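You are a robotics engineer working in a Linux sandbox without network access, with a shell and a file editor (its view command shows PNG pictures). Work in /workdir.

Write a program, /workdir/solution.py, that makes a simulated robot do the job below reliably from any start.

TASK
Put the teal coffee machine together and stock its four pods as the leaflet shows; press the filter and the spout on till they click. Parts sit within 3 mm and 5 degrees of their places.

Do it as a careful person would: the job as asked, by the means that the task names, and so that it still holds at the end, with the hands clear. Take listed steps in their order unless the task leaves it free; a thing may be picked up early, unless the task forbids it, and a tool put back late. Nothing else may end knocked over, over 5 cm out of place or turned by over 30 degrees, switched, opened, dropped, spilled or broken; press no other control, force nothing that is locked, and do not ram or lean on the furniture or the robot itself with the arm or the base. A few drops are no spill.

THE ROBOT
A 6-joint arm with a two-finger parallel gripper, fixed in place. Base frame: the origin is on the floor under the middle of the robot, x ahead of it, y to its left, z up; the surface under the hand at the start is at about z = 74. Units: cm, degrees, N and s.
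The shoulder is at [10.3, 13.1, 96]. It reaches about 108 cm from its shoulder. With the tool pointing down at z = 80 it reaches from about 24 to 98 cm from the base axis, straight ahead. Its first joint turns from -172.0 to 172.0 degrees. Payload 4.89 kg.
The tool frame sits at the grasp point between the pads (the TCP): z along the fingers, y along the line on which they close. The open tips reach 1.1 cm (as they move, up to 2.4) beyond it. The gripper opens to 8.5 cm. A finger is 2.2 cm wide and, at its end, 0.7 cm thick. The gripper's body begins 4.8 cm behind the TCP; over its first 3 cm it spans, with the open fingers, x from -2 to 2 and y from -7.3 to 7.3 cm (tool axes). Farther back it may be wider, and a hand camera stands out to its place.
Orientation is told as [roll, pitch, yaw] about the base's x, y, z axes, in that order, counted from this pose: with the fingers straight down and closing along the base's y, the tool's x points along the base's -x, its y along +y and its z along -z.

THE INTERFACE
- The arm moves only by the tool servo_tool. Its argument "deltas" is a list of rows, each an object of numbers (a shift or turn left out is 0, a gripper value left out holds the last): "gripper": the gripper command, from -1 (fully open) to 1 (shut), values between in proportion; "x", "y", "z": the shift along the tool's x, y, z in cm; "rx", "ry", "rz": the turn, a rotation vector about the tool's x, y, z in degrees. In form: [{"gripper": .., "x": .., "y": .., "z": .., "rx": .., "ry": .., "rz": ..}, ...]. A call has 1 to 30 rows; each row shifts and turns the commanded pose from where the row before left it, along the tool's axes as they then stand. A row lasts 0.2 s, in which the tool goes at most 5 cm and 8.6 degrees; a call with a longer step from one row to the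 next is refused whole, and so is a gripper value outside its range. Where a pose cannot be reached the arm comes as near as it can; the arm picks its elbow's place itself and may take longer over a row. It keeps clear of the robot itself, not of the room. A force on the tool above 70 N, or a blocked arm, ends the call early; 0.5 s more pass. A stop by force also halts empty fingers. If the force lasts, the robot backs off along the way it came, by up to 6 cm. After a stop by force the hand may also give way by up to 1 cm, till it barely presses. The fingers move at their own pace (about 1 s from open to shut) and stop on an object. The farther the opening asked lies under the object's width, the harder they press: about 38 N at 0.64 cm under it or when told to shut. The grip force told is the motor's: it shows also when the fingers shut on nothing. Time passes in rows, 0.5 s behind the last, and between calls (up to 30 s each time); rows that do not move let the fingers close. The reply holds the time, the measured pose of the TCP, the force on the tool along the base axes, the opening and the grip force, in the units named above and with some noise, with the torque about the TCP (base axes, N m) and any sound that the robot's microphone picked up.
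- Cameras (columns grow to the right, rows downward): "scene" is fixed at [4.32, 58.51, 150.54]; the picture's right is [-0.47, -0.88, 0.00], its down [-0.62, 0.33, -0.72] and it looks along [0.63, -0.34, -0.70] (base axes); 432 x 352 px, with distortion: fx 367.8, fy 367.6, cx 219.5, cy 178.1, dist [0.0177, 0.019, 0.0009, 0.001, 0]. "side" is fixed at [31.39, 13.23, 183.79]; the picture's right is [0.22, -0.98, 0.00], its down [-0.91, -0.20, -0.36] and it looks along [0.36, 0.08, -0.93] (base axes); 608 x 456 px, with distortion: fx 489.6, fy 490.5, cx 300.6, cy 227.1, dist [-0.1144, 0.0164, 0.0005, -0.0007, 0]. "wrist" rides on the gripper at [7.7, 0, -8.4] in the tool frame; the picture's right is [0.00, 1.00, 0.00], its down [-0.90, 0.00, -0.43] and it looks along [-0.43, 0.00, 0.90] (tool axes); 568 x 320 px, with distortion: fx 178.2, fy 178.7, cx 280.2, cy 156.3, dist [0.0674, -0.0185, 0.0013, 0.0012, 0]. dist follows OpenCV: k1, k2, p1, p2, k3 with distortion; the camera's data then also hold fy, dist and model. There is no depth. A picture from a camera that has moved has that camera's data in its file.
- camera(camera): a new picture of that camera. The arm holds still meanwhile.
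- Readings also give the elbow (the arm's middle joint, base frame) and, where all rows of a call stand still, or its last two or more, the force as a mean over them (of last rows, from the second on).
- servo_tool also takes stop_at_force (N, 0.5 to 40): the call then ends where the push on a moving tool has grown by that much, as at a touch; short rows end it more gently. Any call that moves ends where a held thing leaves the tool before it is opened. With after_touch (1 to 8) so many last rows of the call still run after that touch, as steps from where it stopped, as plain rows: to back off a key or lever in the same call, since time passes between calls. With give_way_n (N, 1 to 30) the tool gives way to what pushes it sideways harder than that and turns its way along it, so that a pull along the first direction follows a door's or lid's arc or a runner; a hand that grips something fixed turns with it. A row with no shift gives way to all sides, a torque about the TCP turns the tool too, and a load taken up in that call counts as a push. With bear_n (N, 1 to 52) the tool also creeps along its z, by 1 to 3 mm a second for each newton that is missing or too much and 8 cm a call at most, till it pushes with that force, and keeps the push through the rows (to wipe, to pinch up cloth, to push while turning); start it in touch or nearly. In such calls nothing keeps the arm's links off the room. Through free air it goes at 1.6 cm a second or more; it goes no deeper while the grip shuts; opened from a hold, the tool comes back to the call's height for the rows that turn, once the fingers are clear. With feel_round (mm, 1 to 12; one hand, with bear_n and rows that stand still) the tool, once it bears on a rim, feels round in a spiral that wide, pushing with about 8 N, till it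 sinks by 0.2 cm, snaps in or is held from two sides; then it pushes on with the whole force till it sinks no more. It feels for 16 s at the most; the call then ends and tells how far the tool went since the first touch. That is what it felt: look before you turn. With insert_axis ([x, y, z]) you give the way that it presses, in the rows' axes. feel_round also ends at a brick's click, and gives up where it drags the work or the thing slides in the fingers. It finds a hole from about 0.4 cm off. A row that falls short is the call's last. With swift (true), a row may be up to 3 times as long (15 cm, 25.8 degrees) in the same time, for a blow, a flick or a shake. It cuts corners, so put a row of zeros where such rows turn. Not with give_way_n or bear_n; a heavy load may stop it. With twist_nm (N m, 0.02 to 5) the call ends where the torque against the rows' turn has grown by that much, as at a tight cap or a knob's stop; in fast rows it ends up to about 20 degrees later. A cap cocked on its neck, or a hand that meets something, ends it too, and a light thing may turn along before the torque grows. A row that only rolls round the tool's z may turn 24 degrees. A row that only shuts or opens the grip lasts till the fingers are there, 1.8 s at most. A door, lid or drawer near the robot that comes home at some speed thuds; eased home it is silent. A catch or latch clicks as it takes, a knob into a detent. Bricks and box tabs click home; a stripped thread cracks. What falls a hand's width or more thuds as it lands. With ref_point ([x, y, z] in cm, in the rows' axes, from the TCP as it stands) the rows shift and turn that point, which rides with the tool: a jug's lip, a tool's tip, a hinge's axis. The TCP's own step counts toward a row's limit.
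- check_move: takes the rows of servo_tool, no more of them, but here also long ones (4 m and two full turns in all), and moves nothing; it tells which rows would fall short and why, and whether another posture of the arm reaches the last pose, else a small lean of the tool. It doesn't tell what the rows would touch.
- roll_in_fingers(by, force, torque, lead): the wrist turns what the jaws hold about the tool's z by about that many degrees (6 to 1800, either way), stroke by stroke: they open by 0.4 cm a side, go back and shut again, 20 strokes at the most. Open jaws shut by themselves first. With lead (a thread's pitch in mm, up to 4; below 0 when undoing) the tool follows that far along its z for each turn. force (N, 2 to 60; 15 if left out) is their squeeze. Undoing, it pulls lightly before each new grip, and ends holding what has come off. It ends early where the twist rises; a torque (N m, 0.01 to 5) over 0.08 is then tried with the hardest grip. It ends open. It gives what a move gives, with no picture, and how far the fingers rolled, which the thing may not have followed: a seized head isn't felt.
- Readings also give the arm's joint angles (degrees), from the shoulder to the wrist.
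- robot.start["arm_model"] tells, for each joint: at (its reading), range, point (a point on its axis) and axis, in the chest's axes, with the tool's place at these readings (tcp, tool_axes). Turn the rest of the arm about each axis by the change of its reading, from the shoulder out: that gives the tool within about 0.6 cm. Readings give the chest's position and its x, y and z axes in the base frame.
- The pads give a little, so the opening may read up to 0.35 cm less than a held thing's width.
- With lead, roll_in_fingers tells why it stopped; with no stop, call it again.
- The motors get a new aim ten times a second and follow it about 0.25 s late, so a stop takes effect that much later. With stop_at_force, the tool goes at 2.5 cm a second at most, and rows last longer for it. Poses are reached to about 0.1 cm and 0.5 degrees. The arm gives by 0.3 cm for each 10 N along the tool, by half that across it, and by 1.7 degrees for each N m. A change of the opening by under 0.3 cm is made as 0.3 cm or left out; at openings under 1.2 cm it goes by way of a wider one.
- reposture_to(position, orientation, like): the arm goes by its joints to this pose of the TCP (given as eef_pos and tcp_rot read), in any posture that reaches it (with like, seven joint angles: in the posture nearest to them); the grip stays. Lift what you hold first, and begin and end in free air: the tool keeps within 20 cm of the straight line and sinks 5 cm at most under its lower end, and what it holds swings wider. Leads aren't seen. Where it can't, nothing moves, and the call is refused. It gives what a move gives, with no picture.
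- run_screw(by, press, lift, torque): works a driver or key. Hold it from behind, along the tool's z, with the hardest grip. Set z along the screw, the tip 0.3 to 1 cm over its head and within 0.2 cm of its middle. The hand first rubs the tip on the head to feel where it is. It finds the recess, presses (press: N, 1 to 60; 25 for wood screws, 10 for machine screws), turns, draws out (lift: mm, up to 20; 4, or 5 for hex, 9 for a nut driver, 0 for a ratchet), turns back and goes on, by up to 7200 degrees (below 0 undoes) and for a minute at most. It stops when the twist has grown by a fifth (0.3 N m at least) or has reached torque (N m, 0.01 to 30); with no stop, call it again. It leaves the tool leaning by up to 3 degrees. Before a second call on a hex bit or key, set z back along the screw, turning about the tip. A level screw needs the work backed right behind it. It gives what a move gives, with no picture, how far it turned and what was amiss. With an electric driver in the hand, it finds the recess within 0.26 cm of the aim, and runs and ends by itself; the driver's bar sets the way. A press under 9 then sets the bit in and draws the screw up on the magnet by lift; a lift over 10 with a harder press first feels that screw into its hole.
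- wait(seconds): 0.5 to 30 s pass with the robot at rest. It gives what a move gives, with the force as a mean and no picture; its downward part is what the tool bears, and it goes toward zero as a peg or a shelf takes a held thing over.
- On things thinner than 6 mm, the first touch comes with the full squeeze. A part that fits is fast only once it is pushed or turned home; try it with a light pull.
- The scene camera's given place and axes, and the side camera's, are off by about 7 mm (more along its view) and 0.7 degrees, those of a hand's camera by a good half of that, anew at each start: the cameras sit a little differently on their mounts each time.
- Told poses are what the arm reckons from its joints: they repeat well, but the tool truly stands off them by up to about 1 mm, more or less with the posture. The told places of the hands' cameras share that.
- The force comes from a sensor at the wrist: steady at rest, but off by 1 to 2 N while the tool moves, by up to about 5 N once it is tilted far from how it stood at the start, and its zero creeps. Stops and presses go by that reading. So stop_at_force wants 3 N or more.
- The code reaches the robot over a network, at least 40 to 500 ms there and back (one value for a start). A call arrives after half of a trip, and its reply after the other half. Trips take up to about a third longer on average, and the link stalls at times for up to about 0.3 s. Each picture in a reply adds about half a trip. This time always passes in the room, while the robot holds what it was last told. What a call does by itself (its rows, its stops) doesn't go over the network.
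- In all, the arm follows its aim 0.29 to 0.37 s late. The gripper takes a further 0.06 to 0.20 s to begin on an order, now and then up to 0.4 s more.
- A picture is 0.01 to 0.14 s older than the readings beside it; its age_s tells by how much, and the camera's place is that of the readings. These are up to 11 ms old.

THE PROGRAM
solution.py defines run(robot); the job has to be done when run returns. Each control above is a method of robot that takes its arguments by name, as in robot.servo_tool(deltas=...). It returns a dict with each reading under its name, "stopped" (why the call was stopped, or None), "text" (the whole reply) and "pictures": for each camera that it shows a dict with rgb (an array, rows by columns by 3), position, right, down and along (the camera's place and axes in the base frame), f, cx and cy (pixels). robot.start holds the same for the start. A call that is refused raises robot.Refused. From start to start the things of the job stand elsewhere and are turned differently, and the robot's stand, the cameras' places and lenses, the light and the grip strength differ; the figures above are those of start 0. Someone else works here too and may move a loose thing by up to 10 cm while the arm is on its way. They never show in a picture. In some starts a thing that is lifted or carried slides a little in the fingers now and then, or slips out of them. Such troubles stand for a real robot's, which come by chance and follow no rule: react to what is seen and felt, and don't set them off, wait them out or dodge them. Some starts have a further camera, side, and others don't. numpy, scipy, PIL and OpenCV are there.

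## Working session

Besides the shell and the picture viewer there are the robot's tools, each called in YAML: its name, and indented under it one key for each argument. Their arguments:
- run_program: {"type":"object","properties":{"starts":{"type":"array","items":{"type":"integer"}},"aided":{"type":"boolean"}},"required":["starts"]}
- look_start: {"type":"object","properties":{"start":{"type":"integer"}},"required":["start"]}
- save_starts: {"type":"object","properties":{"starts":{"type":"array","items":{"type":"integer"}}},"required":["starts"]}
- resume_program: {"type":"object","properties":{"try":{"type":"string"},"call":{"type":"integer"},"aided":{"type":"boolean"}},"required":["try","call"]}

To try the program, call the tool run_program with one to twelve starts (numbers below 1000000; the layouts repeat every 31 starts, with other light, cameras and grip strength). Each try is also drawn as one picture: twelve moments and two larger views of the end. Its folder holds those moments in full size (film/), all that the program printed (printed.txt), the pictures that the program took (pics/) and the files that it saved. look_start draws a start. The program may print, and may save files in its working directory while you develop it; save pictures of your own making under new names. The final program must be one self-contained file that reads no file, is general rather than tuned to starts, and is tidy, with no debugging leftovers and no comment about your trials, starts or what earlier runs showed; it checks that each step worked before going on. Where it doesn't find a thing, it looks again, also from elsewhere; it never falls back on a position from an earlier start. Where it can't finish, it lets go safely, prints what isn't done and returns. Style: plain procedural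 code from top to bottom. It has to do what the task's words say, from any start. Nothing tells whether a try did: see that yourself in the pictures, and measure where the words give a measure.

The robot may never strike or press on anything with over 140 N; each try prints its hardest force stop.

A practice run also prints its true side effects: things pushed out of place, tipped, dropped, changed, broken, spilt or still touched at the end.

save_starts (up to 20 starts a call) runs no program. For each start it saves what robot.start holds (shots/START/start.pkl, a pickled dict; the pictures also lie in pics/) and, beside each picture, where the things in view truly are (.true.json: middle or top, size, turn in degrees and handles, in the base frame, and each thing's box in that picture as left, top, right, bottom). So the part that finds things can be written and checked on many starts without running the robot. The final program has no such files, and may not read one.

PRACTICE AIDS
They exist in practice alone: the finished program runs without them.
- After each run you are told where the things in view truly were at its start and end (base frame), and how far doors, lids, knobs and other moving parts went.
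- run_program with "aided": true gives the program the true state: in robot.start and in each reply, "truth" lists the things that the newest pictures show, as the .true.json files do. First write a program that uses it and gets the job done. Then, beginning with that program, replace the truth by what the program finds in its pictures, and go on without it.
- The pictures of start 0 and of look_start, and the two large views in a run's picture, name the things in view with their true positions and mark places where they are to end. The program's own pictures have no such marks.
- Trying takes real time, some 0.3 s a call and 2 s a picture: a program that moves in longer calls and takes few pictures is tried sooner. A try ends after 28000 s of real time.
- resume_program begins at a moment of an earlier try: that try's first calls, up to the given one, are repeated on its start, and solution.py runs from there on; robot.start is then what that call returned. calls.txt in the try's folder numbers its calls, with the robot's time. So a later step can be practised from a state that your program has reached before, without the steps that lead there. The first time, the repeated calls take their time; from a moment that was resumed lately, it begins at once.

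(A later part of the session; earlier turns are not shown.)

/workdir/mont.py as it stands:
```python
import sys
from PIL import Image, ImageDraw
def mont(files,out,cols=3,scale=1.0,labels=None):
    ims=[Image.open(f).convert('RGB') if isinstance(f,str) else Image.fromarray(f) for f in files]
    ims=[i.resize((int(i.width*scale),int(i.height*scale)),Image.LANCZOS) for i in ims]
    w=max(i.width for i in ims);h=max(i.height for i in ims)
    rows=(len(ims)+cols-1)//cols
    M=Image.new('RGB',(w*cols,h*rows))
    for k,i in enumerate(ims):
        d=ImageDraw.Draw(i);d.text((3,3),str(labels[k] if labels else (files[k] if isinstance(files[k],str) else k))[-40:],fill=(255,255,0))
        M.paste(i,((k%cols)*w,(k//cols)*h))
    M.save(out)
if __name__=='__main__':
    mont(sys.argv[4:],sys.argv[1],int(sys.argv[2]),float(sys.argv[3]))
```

View /workdir/v/a.png

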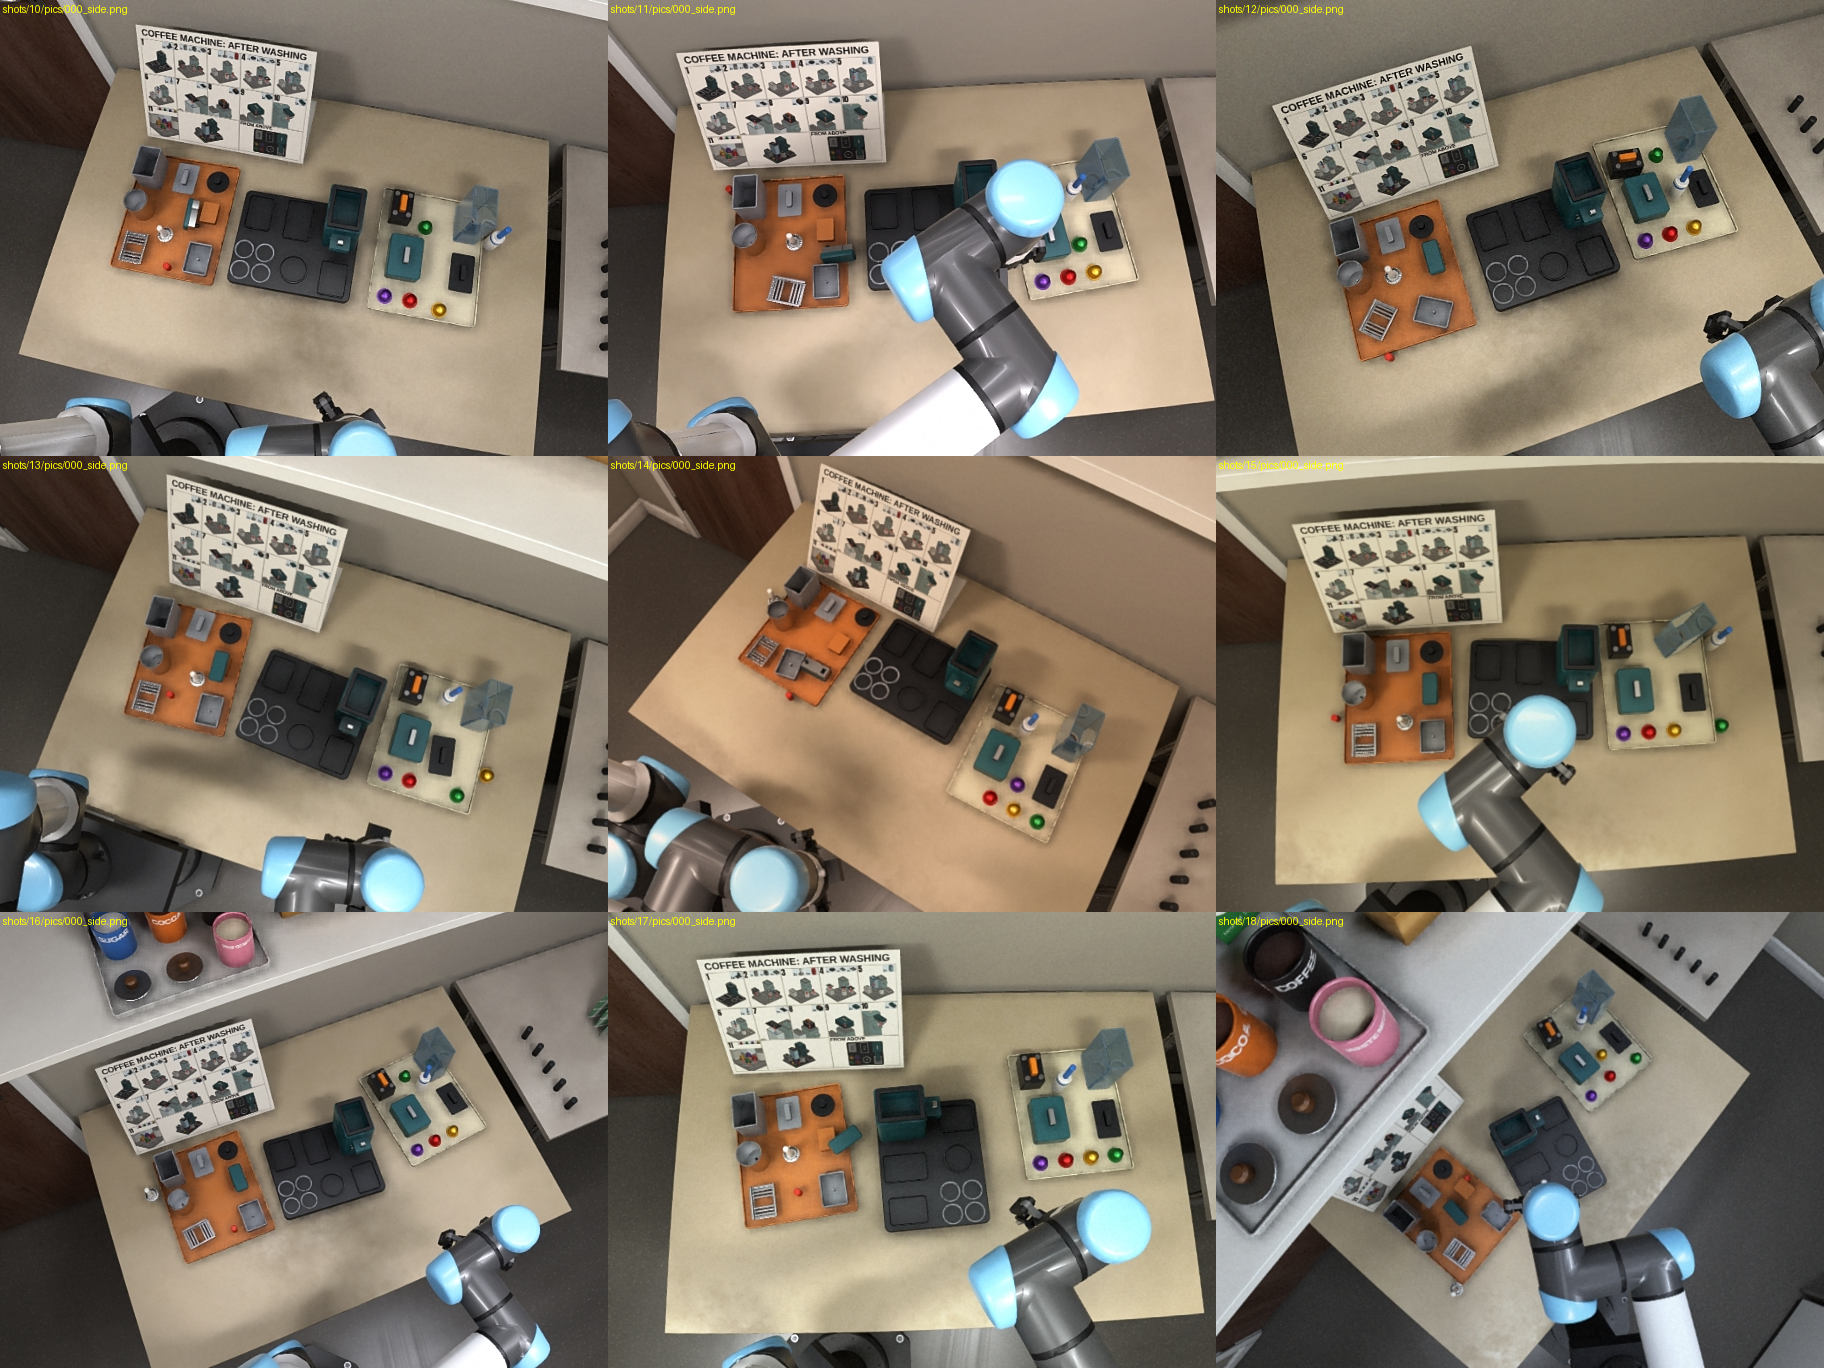

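View /workdir/v/b.png

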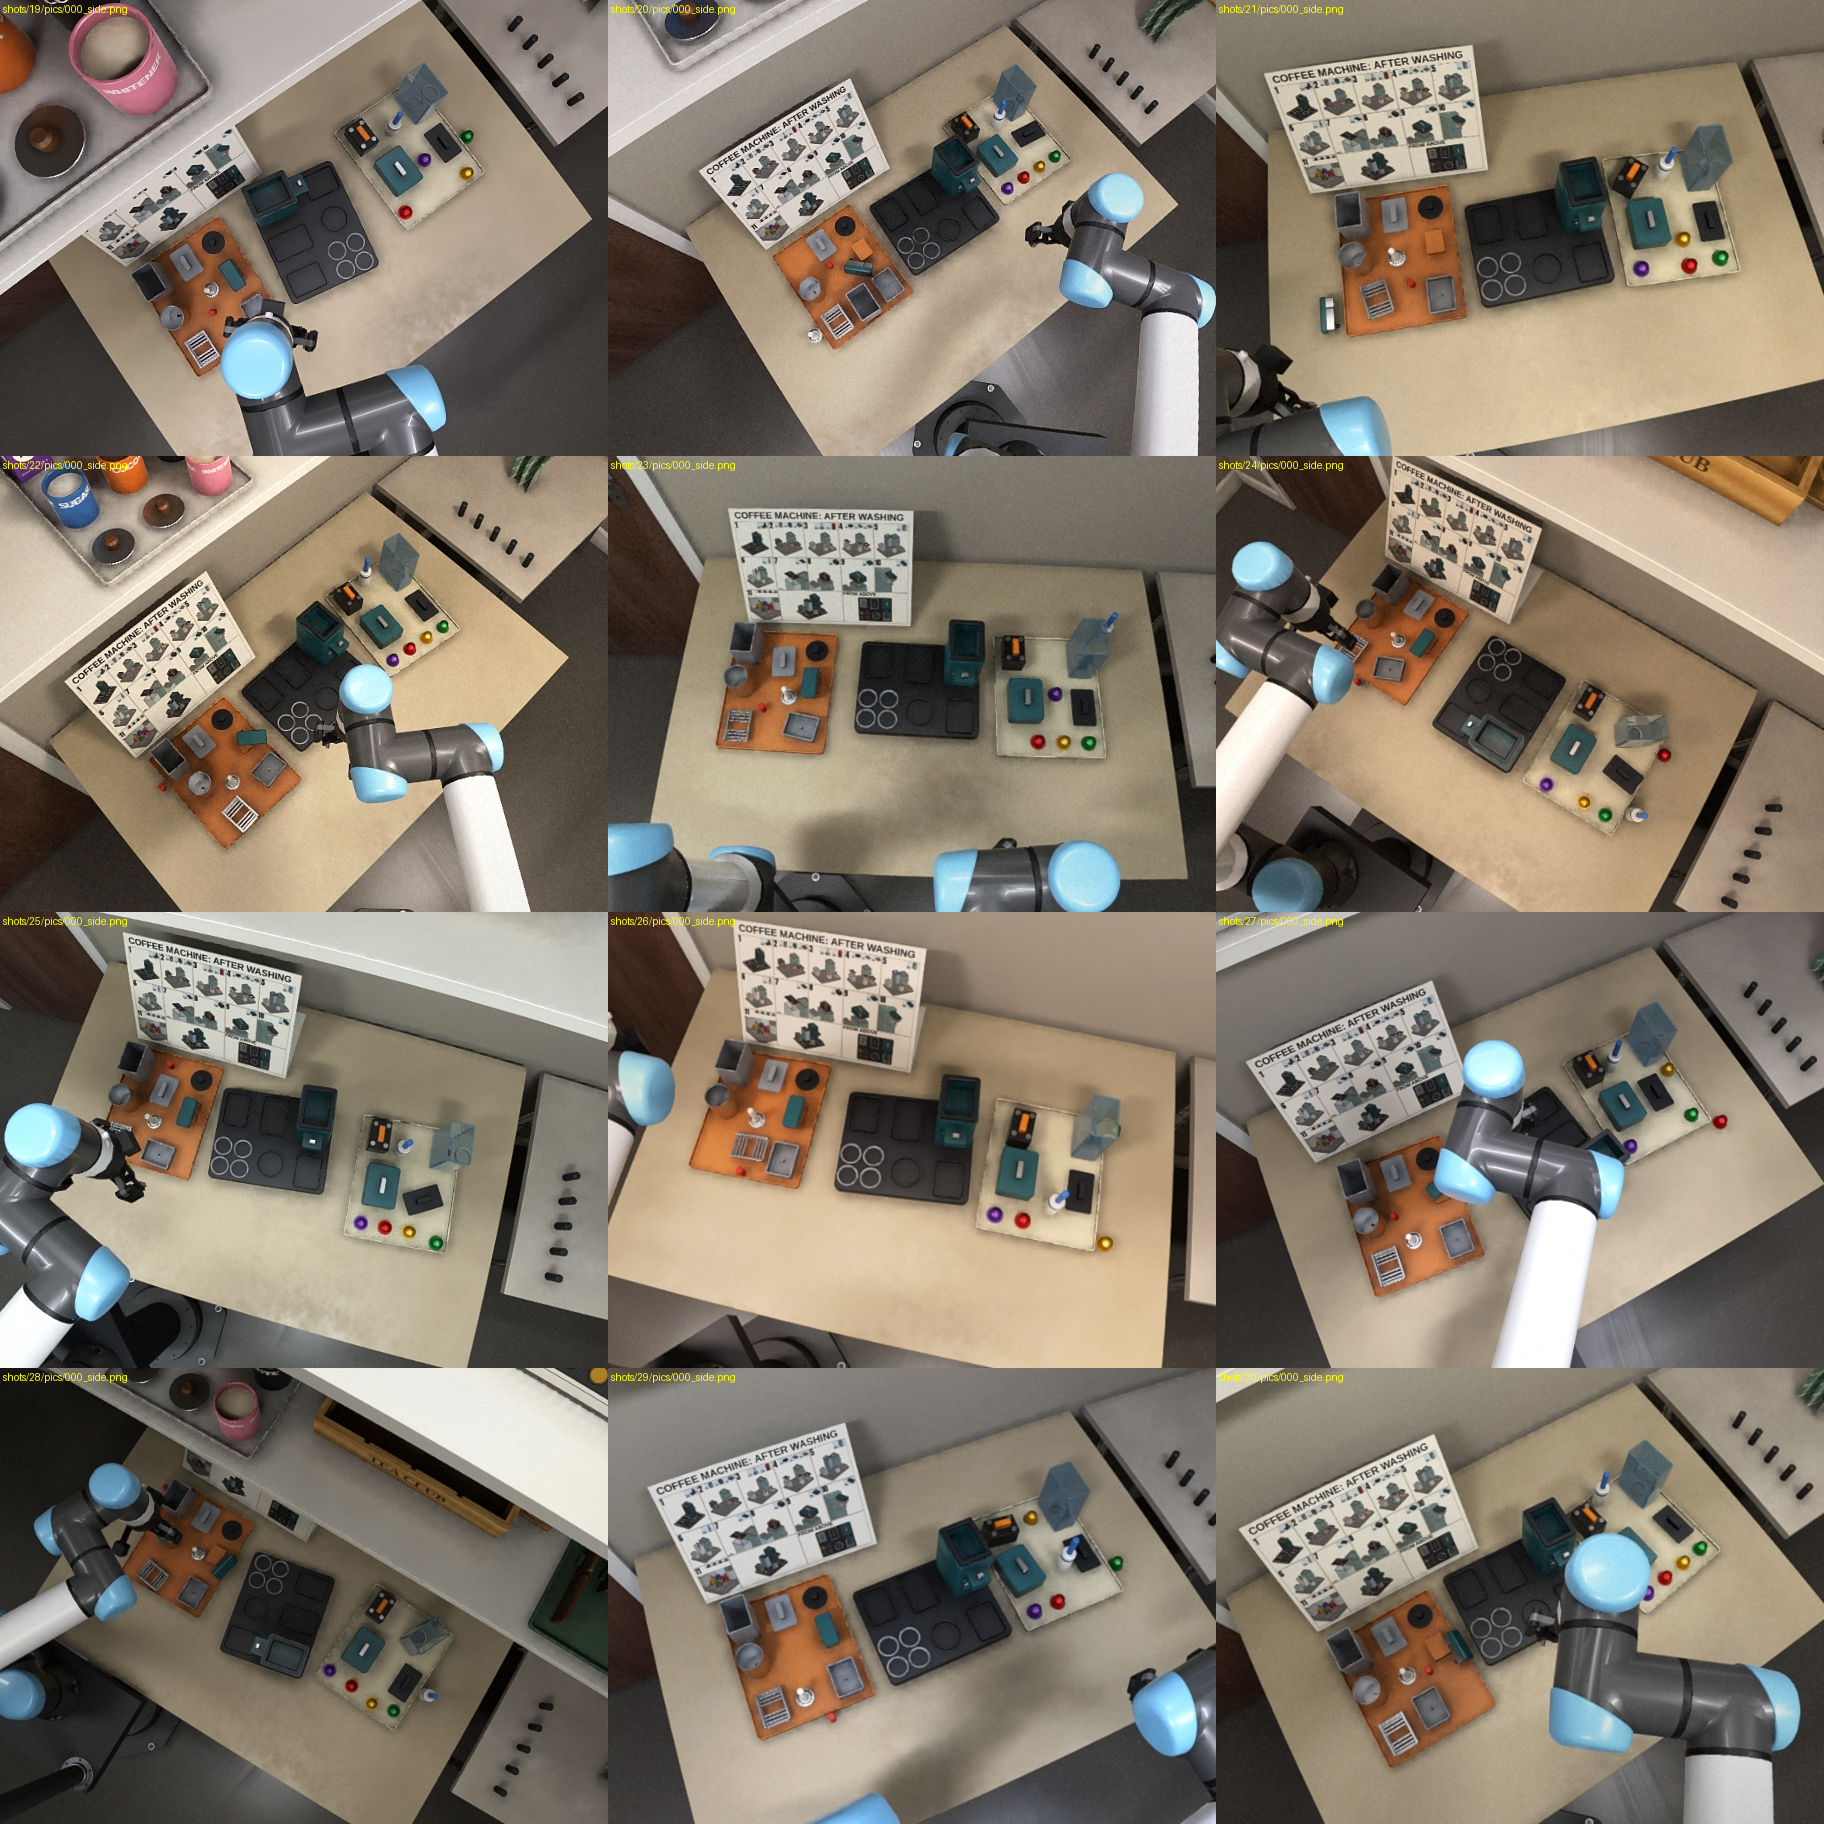

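```bash
cd /workdir; cat > util.py <<'E'
import json,pickle,glob,os
import numpy as np, cv2
from PIL import Image
def load_pic(path):
    path=path.replace('.png','').replace('.json','')
    d=json.load(open(path+'.json'))
    for k in ('position','right','down','along','dist'): d[k]=np.array(d[k],float)
    d['rgb']=np.array(Image.open(path+'.png').convert('RGB'))
    return d
def Kof(p): return np.array([[p['f'],0,p['cx']],[0,p.get('fy',p['f']),p['cy']],[0,0,1.]])
def Rof(p): return np.array([p['right'],p['down'],p['along']],float)
def project(p,X):
    X=np.asarray(X,float); c=(X-p['position'])@Rof(p).T
    x=c[...,0]/c[...,2];y=c[...,1]/c[...,2];r2=x*x+y*y
    k1,k2,p1,p2,k3=p['dist']
    s=1+r2*(k1+r2*(k2+r2*k3))
    xd=x*s+2*p1*x*y+p2*(r2+2*x*x);yd=y*s+p1*(r2+2*y*y)+2*p2*x*y
    return np.stack([p['f']*xd+p['cx'],p.get('fy',p['f'])*yd+p['cy']],-1)
def ray(p,uv):
    uv=np.asarray(uv,float).reshape(-1,1,2)
    n=cv2.undistortPointsIter(uv,Kof(p),p['dist'],None,None,(3,50,1e-9)).reshape(-1,2)
    d=np.c_[n,np.ones(len(n))]@Rof(p)
    return d/np.linalg.norm(d,axis=1,keepdims=True)
def onz(p,uv,z):
    d=ray(p,uv);t=(z-p['position'][2])/d[:,2]
    return p['position']+d*t[:,None]
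def tri(obs):
    A=np.zeros((3,3));b=np.zeros(3)
    for p,uv in obs:
        d=ray(p,uv)[0];M=np.eye(3)-np.outer(d,d);A+=M;b+=M@p['position']
    return np.linalg.solve(A,b)
def truth(s):
    T={}
    for c in ['scene','side','wrist']:
        f=f'/workdir/shots/{s}/pics/000_{c}.true.json'
        if os.path.exists(f):
            for t in json.load(open(f))['things']: T[t['name']]=t
    return T
E
python3 -c "
from util import *
a=load_pic('shots/0/pics/000_side');b=load_pic('shots/0/pics/000_scene')
f=lambda u:(np.array(u)+.5)/3-.5
TR=tri([(a,f((615,248))),(b,f((282,284)))]);BR=tri([(a,f((757,572))),(b,f((481,538)))]);BL=tri([(a,f((300,837))),(b,f((256,933)))])
print(TR,BR,BL,np.linalg.norm(TR-BR),np.linalg.norm(BL-BR))
n=np.cross(BR-BL,TR-BR);print(n/np.linalg.norm(n))
print('filter',tri([(a,f((1397,294))),(b,f((731,187)))]))
print('spout',tri([(a,f((713,800))),(b,f((594,638)))]))
print('red',tri([(a,f((1332,628))),(b,f((845,365)))]))
"
```

```text
[ 91.13391551  47.54420967 100.25191361] [80.54236754 36.84128219 74.25972815] [50.50045582 66.20008962 74.22583413] 30.038762462797855 42.00544229352079
[-0.60506665 -0.6185663   0.50126846]
filter [111.44865935 -10.01517175  86.02941543]
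spout [59.57464218 34.30140803 79.33957092]
red [ 85.32736092 -10.02509109  75.96527472]
```

```bash
cd /workdir; cat > devlib.py <<'E'
import numpy as np, pickle
from scipy.spatial.transform import Rotation as Rot
R0=np.diag([-1.,1.,-1.])
def rot_of(rpy): return Rot.from_euler('xyz',rpy,degrees=True).as_matrix()@R0
def rpy_of(R): return Rot.from_matrix(R@R0).as_euler('xyz',degrees=True)
def down(yaw): return rot_of([0,0,yaw])
CAM=np.array([7.7,0,-8.4])
class Arm:
    def __init__(s,robot): s.r=robot; s.last=robot.start; s.log=[]
    @property
    def p(s): return np.array(s.last['eef_pos'],float)
    @property
    def R(s): return rot_of(s.last['tcp_rot'])
    def rows(s,p,R,step=4.0,ang=8.0,p0=None,R0_=None):
        p0=s.p if p0 is None else p0; Ra=s.R if R0_ is None else R0_
        rv=Rot.from_matrix(Ra.T@R).as_rotvec()
        n=int(max(1,np.ceil(np.linalg.norm(p-p0)/step),np.ceil(np.degrees(np.linalg.norm(rv))/ang)))
        out=[];Rc=Ra;dR=Rot.from_rotvec(rv/n).as_matrix()
        for i in range(n):
            d=Rc.T@((p-p0)/n);r=np.degrees(rv/n)
            out.append(dict(x=d[0],y=d[1],z=d[2],rx=r[0],ry=r[1],rz=r[2]));Rc=Rc@dR
        return [{k:float(v) for k,v in o.items()} for o in out]
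    def servo(s,rows,**kw):
        s.last=s.r.servo_tool(deltas=rows,**kw)
        if s.last['stopped']: print('STOP',s.last['stopped'])
        return s.last
    def go(s,p,R=None,grip=None,step=4.0,**kw):
        R=s.R if R is None else R
        rows=s.rows(np.array(p,float),R,step)
        if grip is not None: rows[0]['gripper']=grip
        for i in range(0,len(rows),30): 
            s.servo(rows[i:i+30],**kw)
            if s.last['stopped']: break
        return s.last
    def grip(s,g): return s.servo([{'gripper':g}])
    def pic(s,c='wrist'):
        r=s.r.camera(camera=c); return r['pictures'][c]
    def look(s,campos,along,yaw_hint=None,**kw):
        p,R=cam_pose(campos,along,yaw_hint); s.go(p,R,**kw); return s.pic()
    def show(s,t=''):
        l=s.last;print(t,l['clock'],l['eef_pos'],l['tcp_rot'],'F',l['force'],'M',l['moment'],'w',l['gripper_width'],l['finger_force'],'j',l['joint angles'])
def cam_pose(campos,along,yaw=None):
    a=np.array(along,float);a/=np.linalg.norm(a)
    if yaw is None: yaw=np.degrees(np.arctan2(a[1],a[0]))
    right=np.array([-np.sin(np.radians(yaw)),np.cos(np.radians(yaw)),0]);right-=a*(right@a);right/=np.linalg.norm(right)
    dn=np.cross(a,right)
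    C=np.array([[0,1,0],[-.903,0,-.43],[-.43,0,.903]]);C/=np.linalg.norm(C,axis=1,keepdims=True)
    R=np.array([right,dn,a]).T@C
    return np.array(campos)-R@CAM,R
E
cat > solution.py <<'E'
import sys; sys.path.insert(0,'/workdir')
from devlib import *
def run(robot):
    A=Arm(robot)
    TR=np.array([91.13,47.54,100.25]);BR=np.array([80.54,36.84,74.26]);BL=np.array([50.5,66.2,74.23])
    n=np.array([-0.605,-0.6186,0.5013])
    A.go(A.p+[0,0,6],grip=1); A.show(); print(A.last['text']); print(A.last.keys())
    A.go([55,25,112],down(45));A.show()
    for v,d in ((0.85,16),(0.55,16)):
        for u in (0.1,0.3,0.5,0.7,0.9):
            c=BL+(BR-BL)*u+(TR-BR)*v
            A.look(c+n*d,-n);A.show(f'{u} {v}')
        A.go(A.p+n*6)
    for u in (0.7,0.45,0.15):
        c=BL+(BR-BL)*u+(TR-BR)*0.2
        a=np.array([0.35,0.36,-0.86])
        A.go([A.p[0],A.p[1],max(A.p[2],98)])
        p,R=cam_pose(c-a*22,a)
        A.go([p[0],p[1],98],R);A.go(p,R);A.pic();A.show(f'{u}')
    A.go(A.p+[-10,-10,15],down(45))
E
```

```text
(no output)
```

run_program:
  starts: [0]

```text
start 0: the program ran to its end; ended at 45 s after 37 calls; force stops 0; side effects: none; picture: runs/003_start0/film.png
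truly, at the start (base frame, cm): teal coffee machine middle [71.4, 16.7, 82.5], turned 130.0 degrees; drip tray middle [50.1, 27.0, 75.5], turned -45.0 degrees; red float middle [40.5, 50.0, 75.4], turned 172.0 degrees; cup grid middle [40.9, 34.9, 75.3], turned -96.0 degrees; grey pod box middle [52.3, 53.0, 78.4], turned -45.0 degrees; grey box lid middle [58.3, 47.0, 75.5], turned -45.0 degrees; frother jug middle [45.3, 46.0, 78.1], turned -45.0 degrees; frother whisk middle [52.3, 37.1, 77.5], turned -18.0 degrees; round frother lid middle [64.6, 41.5, 75.6], turned -45.0 degrees; clear water tank middle [107.8, -3.2, 81.4], turned -45.0 degrees; black tank lid middle [97.8, -8.7, 75.5], turned 55.0 degrees; brew unit middle [96.2, 9.2, 77.7], turned -45.0 degrees; teal machine hood middle [89.3, -1.2, 76.9], turned -45.0 degrees; gold coffee pod middle [99.6, 0.7, 75.8], turned -134.0 degrees; purple coffee pod middle [88.5, -14.6, 75.8], turned 165.0 degrees; green coffee pod middle [93.2, -18.7, 75.8], turned -45.0 degrees
truly, at the end (base frame, cm): teal coffee machine middle [71.4, 16.7, 82.5], turned 130.0 degrees; drip tray middle [50.1, 27.0, 75.5], turned -45.0 degrees; red float middle [40.5, 50.0, 75.4], turned 172.0 degrees; cup grid middle [40.9, 34.9, 75.3], turned -96.0 degrees; grey pod box middle [52.3, 53.0, 78.4], turned -45.0 degrees; grey box lid middle [58.3, 47.0, 75.5], turned -45.0 degrees; frother jug middle [45.3, 46.0, 78.1], turned -45.0 degrees; frother whisk middle [52.3, 37.1, 77.5], turned -18.0 degrees; round frother lid middle [64.6, 41.5, 75.6], turned -45.0 degrees; clear water tank middle [107.8, -3.2, 81.4], turned -45.0 degrees; black tank lid middle [97.8, -8.7, 75.5], turned 55.0 degrees; brew unit middle [96.2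, 9.2, 77.7], turned -45.0 degrees; teal machine hood middle [89.3, -1.2, 76.9], turned -45.0 degrees; gold coffee pod middle [99.6, 0.7, 75.8], turned -134.0 degrees; purple coffee pod middle [88.5, -14.6, 75.8], turned 165.0 degrees; green coffee pod middle [93.2, -18.7, 75.8], turned -45.0 degrees
 the tool's z of: [190.0, -150.0]
chest position: [0.02, -0.01, 96.0]
chest axes: [[1.0, 0.0, -0.0002], [0.0, 1.0, 0.0001], [0.0002, -0.0001, 1.0]]
dict_keys(['stopped', 'text', 'clock', 'eef_pos', 'tcp_rot', 'force', 'moment', 'gripper_width', 'finger_force', 'joint angles', 'elbow', "joints allow a turn about the tool's z of", 'chest position', 'chest axes', 'pictures'])
 4.2 [55.0, 24.91, 111.91] [0.2, 0.0, 45.0] F [0.8, -1.3, -0.3] M [0.18, 0.12, 0.01] w 0.0 29.9 j [12.8, 5.7, 0.0, 87.4, 93.0, 89.9, -32.2]
0.1 0.85 7.4 [60.62, 70.39, 101.64] [-0.6, -34.3, 46.2] F [-0.4, -0.7, -0.5] M [0.14, -0.05, -0.03] w 0.0 29.5 j [43.2, 42.3, 0.0, 64.6, 141.2, 88.9, -2.4]
0.3 0.85 10.0 [66.52, 64.54, 101.76] [0.0, -34.3, 45.4] F [-0.3, -0.8, -0.5] M [0.13, -0.03, -0.02] w 0.0 29.3 j [36.8, 41.2, 0.0, 66.4, 141.6, 85.1, -7.1]
0.5 0.85 11.8 [72.65, 58.65, 101.72] [0.3, -34.8, 45.8] F [-0.1, -0.7, -1.0] M [0.14, -0.02, -0.04] w 0.0 28.9 j [30.2, 41.4, 0.0, 66.1, 141.2, 80.9, -12.9]
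0.7 0.85 13.6 [78.55, 52.73, 101.8] [0.0, -34.3, 45.4] F [0.5, -0.6, -1.1] M [0.13, 0.04, 0.0] w 0.0 29.3 j [24.2, 42.9, 0.0, 62.9, 138.2, 78.2, -17.8]
0.9 0.85 15.4 [84.58, 46.98, 101.83] [0.1, -34.3, 45.4] F [0.5, -1.1, -1.4] M [0.2, 0.02, 0.05] w 0.0 29.7 j [18.5, 46.0, 0.0, 57.1, 134.3, 75.2, -22.8]
0.1 0.55 19.8 [57.31, 67.12, 94.03] [-0.1, -34.4, 45.9] F [0.2, -0.6, -1.2] M [0.15, -0.04, -0.03] w 0.0 29.8 j [43.0, 40.6, 0.0, 80.0, 154.9, 88.5, -2.4]
0.3 0.55 21.6 [63.37, 61.31, 93.98] [0.0, -34.4, 45.9] F [-0.2, -0.7, -1.0] M [0.12, -0.04, -0.02] w 0.0 29.5 j [36.1, 39.8, 0.0, 81.5, 155.2, 84.4, -8.2]
0.5 0.55 23.3 [69.44, 55.41, 93.96] [0.1, -34.9, 45.4] F [0.3, -1.1, -0.7] M [0.17, 0.03, 0.02] w 0.0 29.4 j [29.3, 40.0, 0.0, 81.2, 155.0, 80.8, -13.3]
0.7 0.55 25.1 [75.47, 49.54, 93.93] [-0.1, -34.4, 45.5] F [-0.3, -0.5, -0.9] M [0.11, -0.06, -0.04] w 0.0 29.5 j [22.9, 41.4, 0.0, 78.2, 151.9, 77.5, -19.0]
0.9 0.55 26.9 [81.4, 43.74, 94.1] [0.4, -34.2, 45.6] F [0.1, -0.8, -1.6] M [0.2, -0.06, 0.0] w 0.0 29.3 j [16.8, 43.8, 0.0, 73.1, 147.4, 73.8, -24.5]
0.7 32.4 [71.75, 45.9, 90.65] [0.3, -5.1, 45.8] F [-0.3, -1.0, 1.1] M [0.15, -0.03, 0.0] w 0.0 28.7 j [24.6, 44.5, 0.0, 63.9, 113.0, 87.9, -21.1]
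0.45 36.7 [64.27, 53.21, 90.7] [0.0, -4.6, 45.8] F [0.1, -1.3, 0.4] M [0.17, 0.02, 0.01] w 0.0 29.6 j [32.3, 42.8, 0.0, 66.7, 114.0, 88.9, -13.5]
0.15 42.0 [55.24, 61.99, 90.64] [0.1, -5.0, 45.7] F [-0.1, -1.2, 0.4] M [0.19, -0.01, 0.02] w 0.0 30.0 j [41.6, 43.1, 0.0, 66.5, 114.6, 89.5, -4.1]
```

```bash
cd /workdir; ls runs/003_start0 runs/003_start0/pics runs/003_start0/film; head -30 runs/003_start0/printed.txt; head runs/003_start0/calls.txt
```

```text
runs/003_start0:
calls.txt
film
film.png
pics
printed.txt
solution.py

runs/003_start0/film:
00_0s.png
01_7s.png
02_7s.png
03_14s.png
04_20s.png
05_25s.png
06_25s.png
07_31s.png
08_37s.png
09_42s.png
10_42s.png
11_45s.png

runs/003_start0/pics:
000_scene.json
000_scene.png
000_side.json
000_side.png
000_wrist.json
000_wrist.png
005_wrist.json
005_wrist.png
007_wrist.json
007_wrist.png
009_wrist.json
009_wrist.png
012_wrist.json
012_wrist.png
014_wrist.json
014_wrist.png
018_wrist.json
018_wrist.png
020_wrist.json
020_wrist.png
022_wrist.json
022_wrist.png
025_wrist.json
025_wrist.png
027_wrist.json
027_wrist.png
033_wrist.json
033_wrist.png
038_wrist.json
038_wrist.png
043_wrist.json
043_wrist.png
 1.1 [56.01, -2.41, 109.53] [0.1, 0.0, 0.0] F [0.3, -0.9, -0.2] M [0.1, 0.04, -0.01] w 1.61 1.6 j [-18.3, -0.9, 0.0, 97.9, 97.0, 89.9, -18.3]
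clock: 1.1
eef_pos: [56.01, -2.41, 109.53]
tcp_rot: [0.1, 0.0, 0.0]
force: [0.3, -0.9, -0.2]
moment: [0.1, 0.04, -0.01]
gripper_width: 1.61
finger_force: 1.6
joint angles: [-18.3, -0.9, 0.0, 97.9, 97.0, 89.9, -18.3]
elbow: [5.61, 0.9, 138.5]
joints allow a turn about the tool's z of: [190.0, -150.0]
chest position: [0.02, -0.01, 96.0]
chest axes: [[1.0, 0.0, -0.0002], [0.0, 1.0, 0.0001], [0.0002, -0.0001, 1.0]]
dict_keys(['stopped', 'text', 'clock', 'eef_pos', 'tcp_rot', 'force', 'moment', 'gripper_width', 'finger_force', 'joint angles', 'elbow', "joints allow a turn about the tool's z of", 'chest position', 'chest axes', 'pictures'])
 4.2 [55.0, 24.91, 111.91] [0.2, 0.0, 45.0] F [0.8, -1.3, -0.3] M [0.18, 0.12, 0.01] w 0.0 29.9 j [12.8, 5.7, 0.0, 87.4, 93.0, 89.9, -32.2]
0.1 0.85 7.4 [60.62, 70.39, 101.64] [-0.6, -34.3, 46.2] F [-0.4, -0.7, -0.5] M [0.14, -0.05, -0.03] w 0.0 29.5 j [43.2, 42.3, 0.0, 64.6, 141.2, 88.9, -2.4]
0.3 0.85 10.0 [66.52, 64.54, 101.76] [0.0, -34.3, 45.4] F [-0.3, -0.8, -0.5] M [0.13, -0.03, -0.02] w 0.0 29.3 j [36.8, 41.2, 0.0, 66.4, 141.6, 85.1, -7.1]
0.5 0.85 11.8 [72.65, 58.65, 101.72] [0.3, -34.8, 45.8] F [-0.1, -0.7, -1.0] M [0.14, -0.02, -0.04] w 0.0 28.9 j [30.2, 41.4, 0.0, 66.1, 141.2, 80.9, -12.9]
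0.7 0.85 13.6 [78.55, 52.73, 101.8] [0.0, -34.3, 45.4] F [0.5, -0.6, -1.1] M [0.13, 0.04, 0.0] w 0.0 29.3 j [24.2, 42.9, 0.0, 62.9, 138.2, 78.2, -17.8]
0.9 0.85 15.4 [84.58, 46.98, 101.83] [0.1, -34.3, 45.4] F [0.5, -1.1, -1.4] M [0.2, 0.02, 0.05] w 0.0 29.7 j [18.5, 46.0, 0.0, 57.1, 134.3, 75.2, -22.8]
0.1 0.55 19.8 [57.31, 67.12, 94.03] [-0.1, -34.4, 45.9] F [0.2, -0.6, -1.2] M [0.15, -0.04, -0.03] w 0.0 29.8 j [43.0, 40.6, 0.0, 80.0, 154.9, 88.5, -2.4]
0.3 0.55 21.6 [63.37, 61.31, 93.98] [0.0, -34.4, 45.9] F [-0.2, -0.7, -1.0] M [0.12, -0.04, -0.02] w 0.0 29.5 j [36.1, 39.8, 0.0, 81.5, 155.2, 84.4, -8.2]
0.5 0.55 23.3 [69.44, 55.41, 93.96] [0.1, -34.9, 45.4] F [0.3, -1.1, -0.7] M [0.17, 0.03, 0.02] w 0.0 29.4 j [29.3, 40.0, 0.0, 81.2, 155.0, 80.8, -13.3]
0.7 0.55 25.1 [75.47, 49.54, 93.93] [-0.1, -34.4, 45.5] F [-0.3, -0.5, -0.9] M [0.11, -0.06, -0.04] w 0.0 29.5 j [22.9, 41.4, 0.0, 78.2, 151.9, 77.5, -19.0]
0.9 0.55 26.9 [81.4, 43.74, 94.1] [0.4, -34.2, 45.6] F [0.1, -0.8, -1.6] M [0.2, -0.06, 0.0] w 0.0 29.3 j [16.8, 43.8, 0.0, 73.1, 147.4, 73.8, -24.5]
0.7 32.4 [71.75, 45.9, 90.65] [0.3, -5.1, 45.8] F [-0.3, -1.0, 1.1] M [0.15, -0.03, 0.0] w 0.0 28.7 j [24.6, 44.5, 0.0, 63.9, 113.0, 87.9, -21.1]
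0.45 36.7 [64.27, 53.21, 90.7] [0.0, -4.6, 45.8] F [0.1, -1.3, 0.4] M [0.17, 0.02, 0.01] w 0.0 29.6 j [32.3, 42.8, 0.0, 66.7, 114.0, 88.9, -13.5]
0.15 42.0 [55.24, 61.99, 90.64] [0.1, -5.0, 45.7] F [-0.1, -1.2, 0.4] M [0.19, -0.01, 0.02] w 0.0 30.0 j [41.6, 43.1, 0.0, 66.5, 114.6, 89.5, -4.1]
1 1.1 s servo_tool
2 4.2 s servo_tool
3 7.4 s servo_tool
4 7.7 s camera
5 10.0 s servo_tool
6 10.3 s camera
7 11.8 s servo_tool
8 12.1 s camera
9 13.6 s servo_tool
10 13.8 s camera
```

View /workdir/runs/003_start0/film.png

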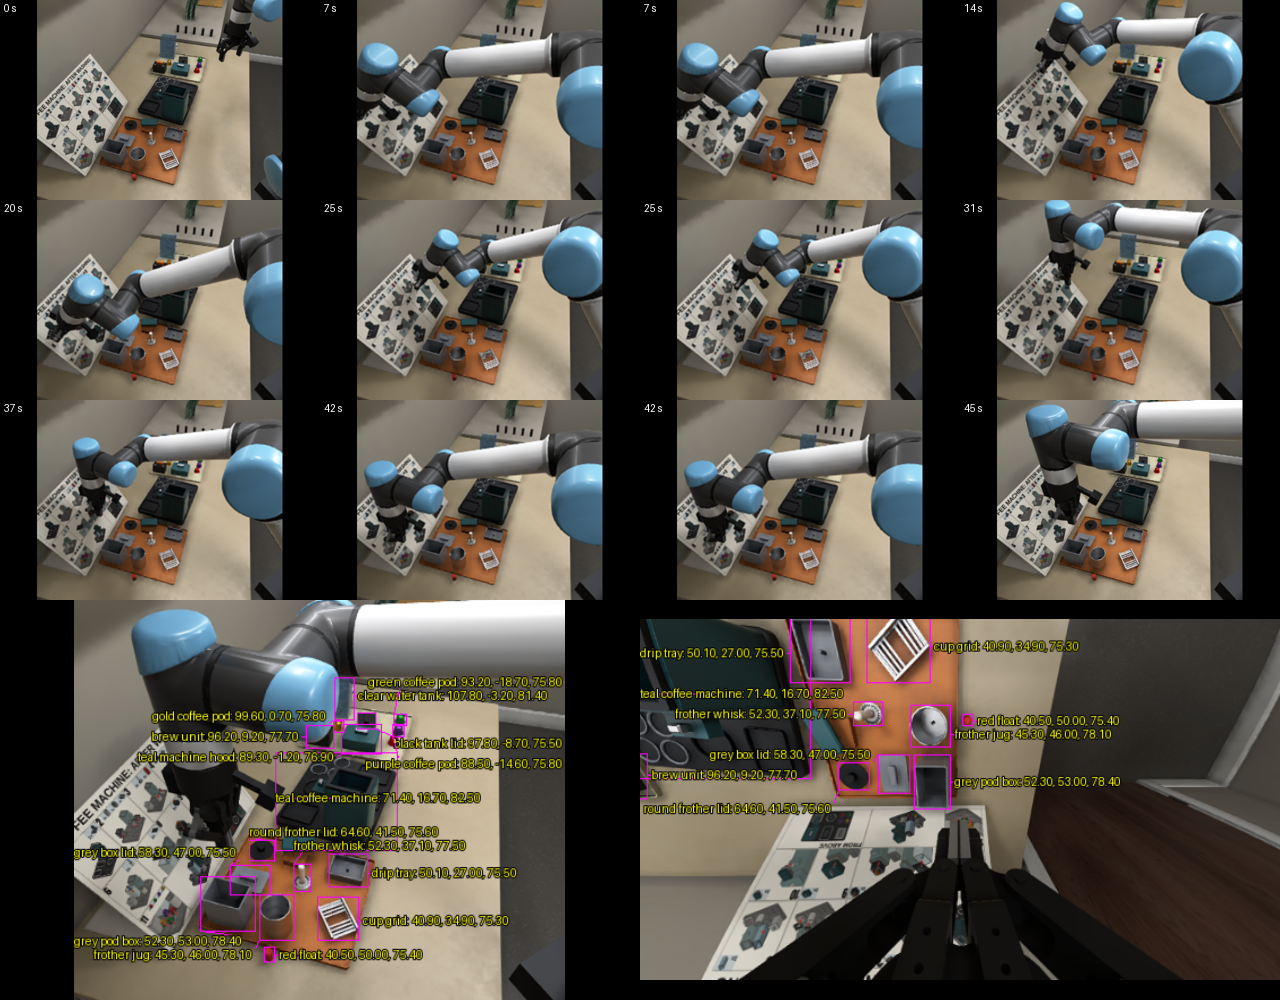

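```bash
cd /workdir; cat > leaf.py <<'E'
from util import *
from mont import mont
TR=np.array([91.13,47.54,100.25]);BR=np.array([80.54,36.84,74.26]);BL=np.array([50.5,66.2,74.23])
fs=sorted(glob.glob('runs/003_start0/pics/0*_wrist.png'))[1:]
def rect(p,u0,u1,v0,v1,res=40):
    U,V=np.meshgrid(np.linspace(u0,u1,int((u1-u0)*42*res)),np.linspace(v1,v0,int((v1-v0)*30*res)))
    X=BL+U[...,None]*(BR-BL)+V[...,None]*(TR-BR)
    uv=project(p,X).astype(np.float32)
    return cv2.remap(p['rgb'],uv[...,0],uv[...,1],cv2.INTER_LANCZOS4)
ims=[]
for f,u in zip(fs[:5],(0.1,0.3,0.5,0.7,0.9)):
    ims.append(rect(load_pic(f),u-.16,u+.16,0.3,0.95,45))
mont(ims,'v/a.png',3)
ims=[]
for f,u in zip(fs[5:10],(0.1,0.3,0.5,0.7,0.9)):
    ims.append(rect(load_pic(f),u-.16,u+.16,0.0,0.65,45))
mont(ims,'v/b.png',3)
E
python3 leaf.py
```

```text
(no output)
```

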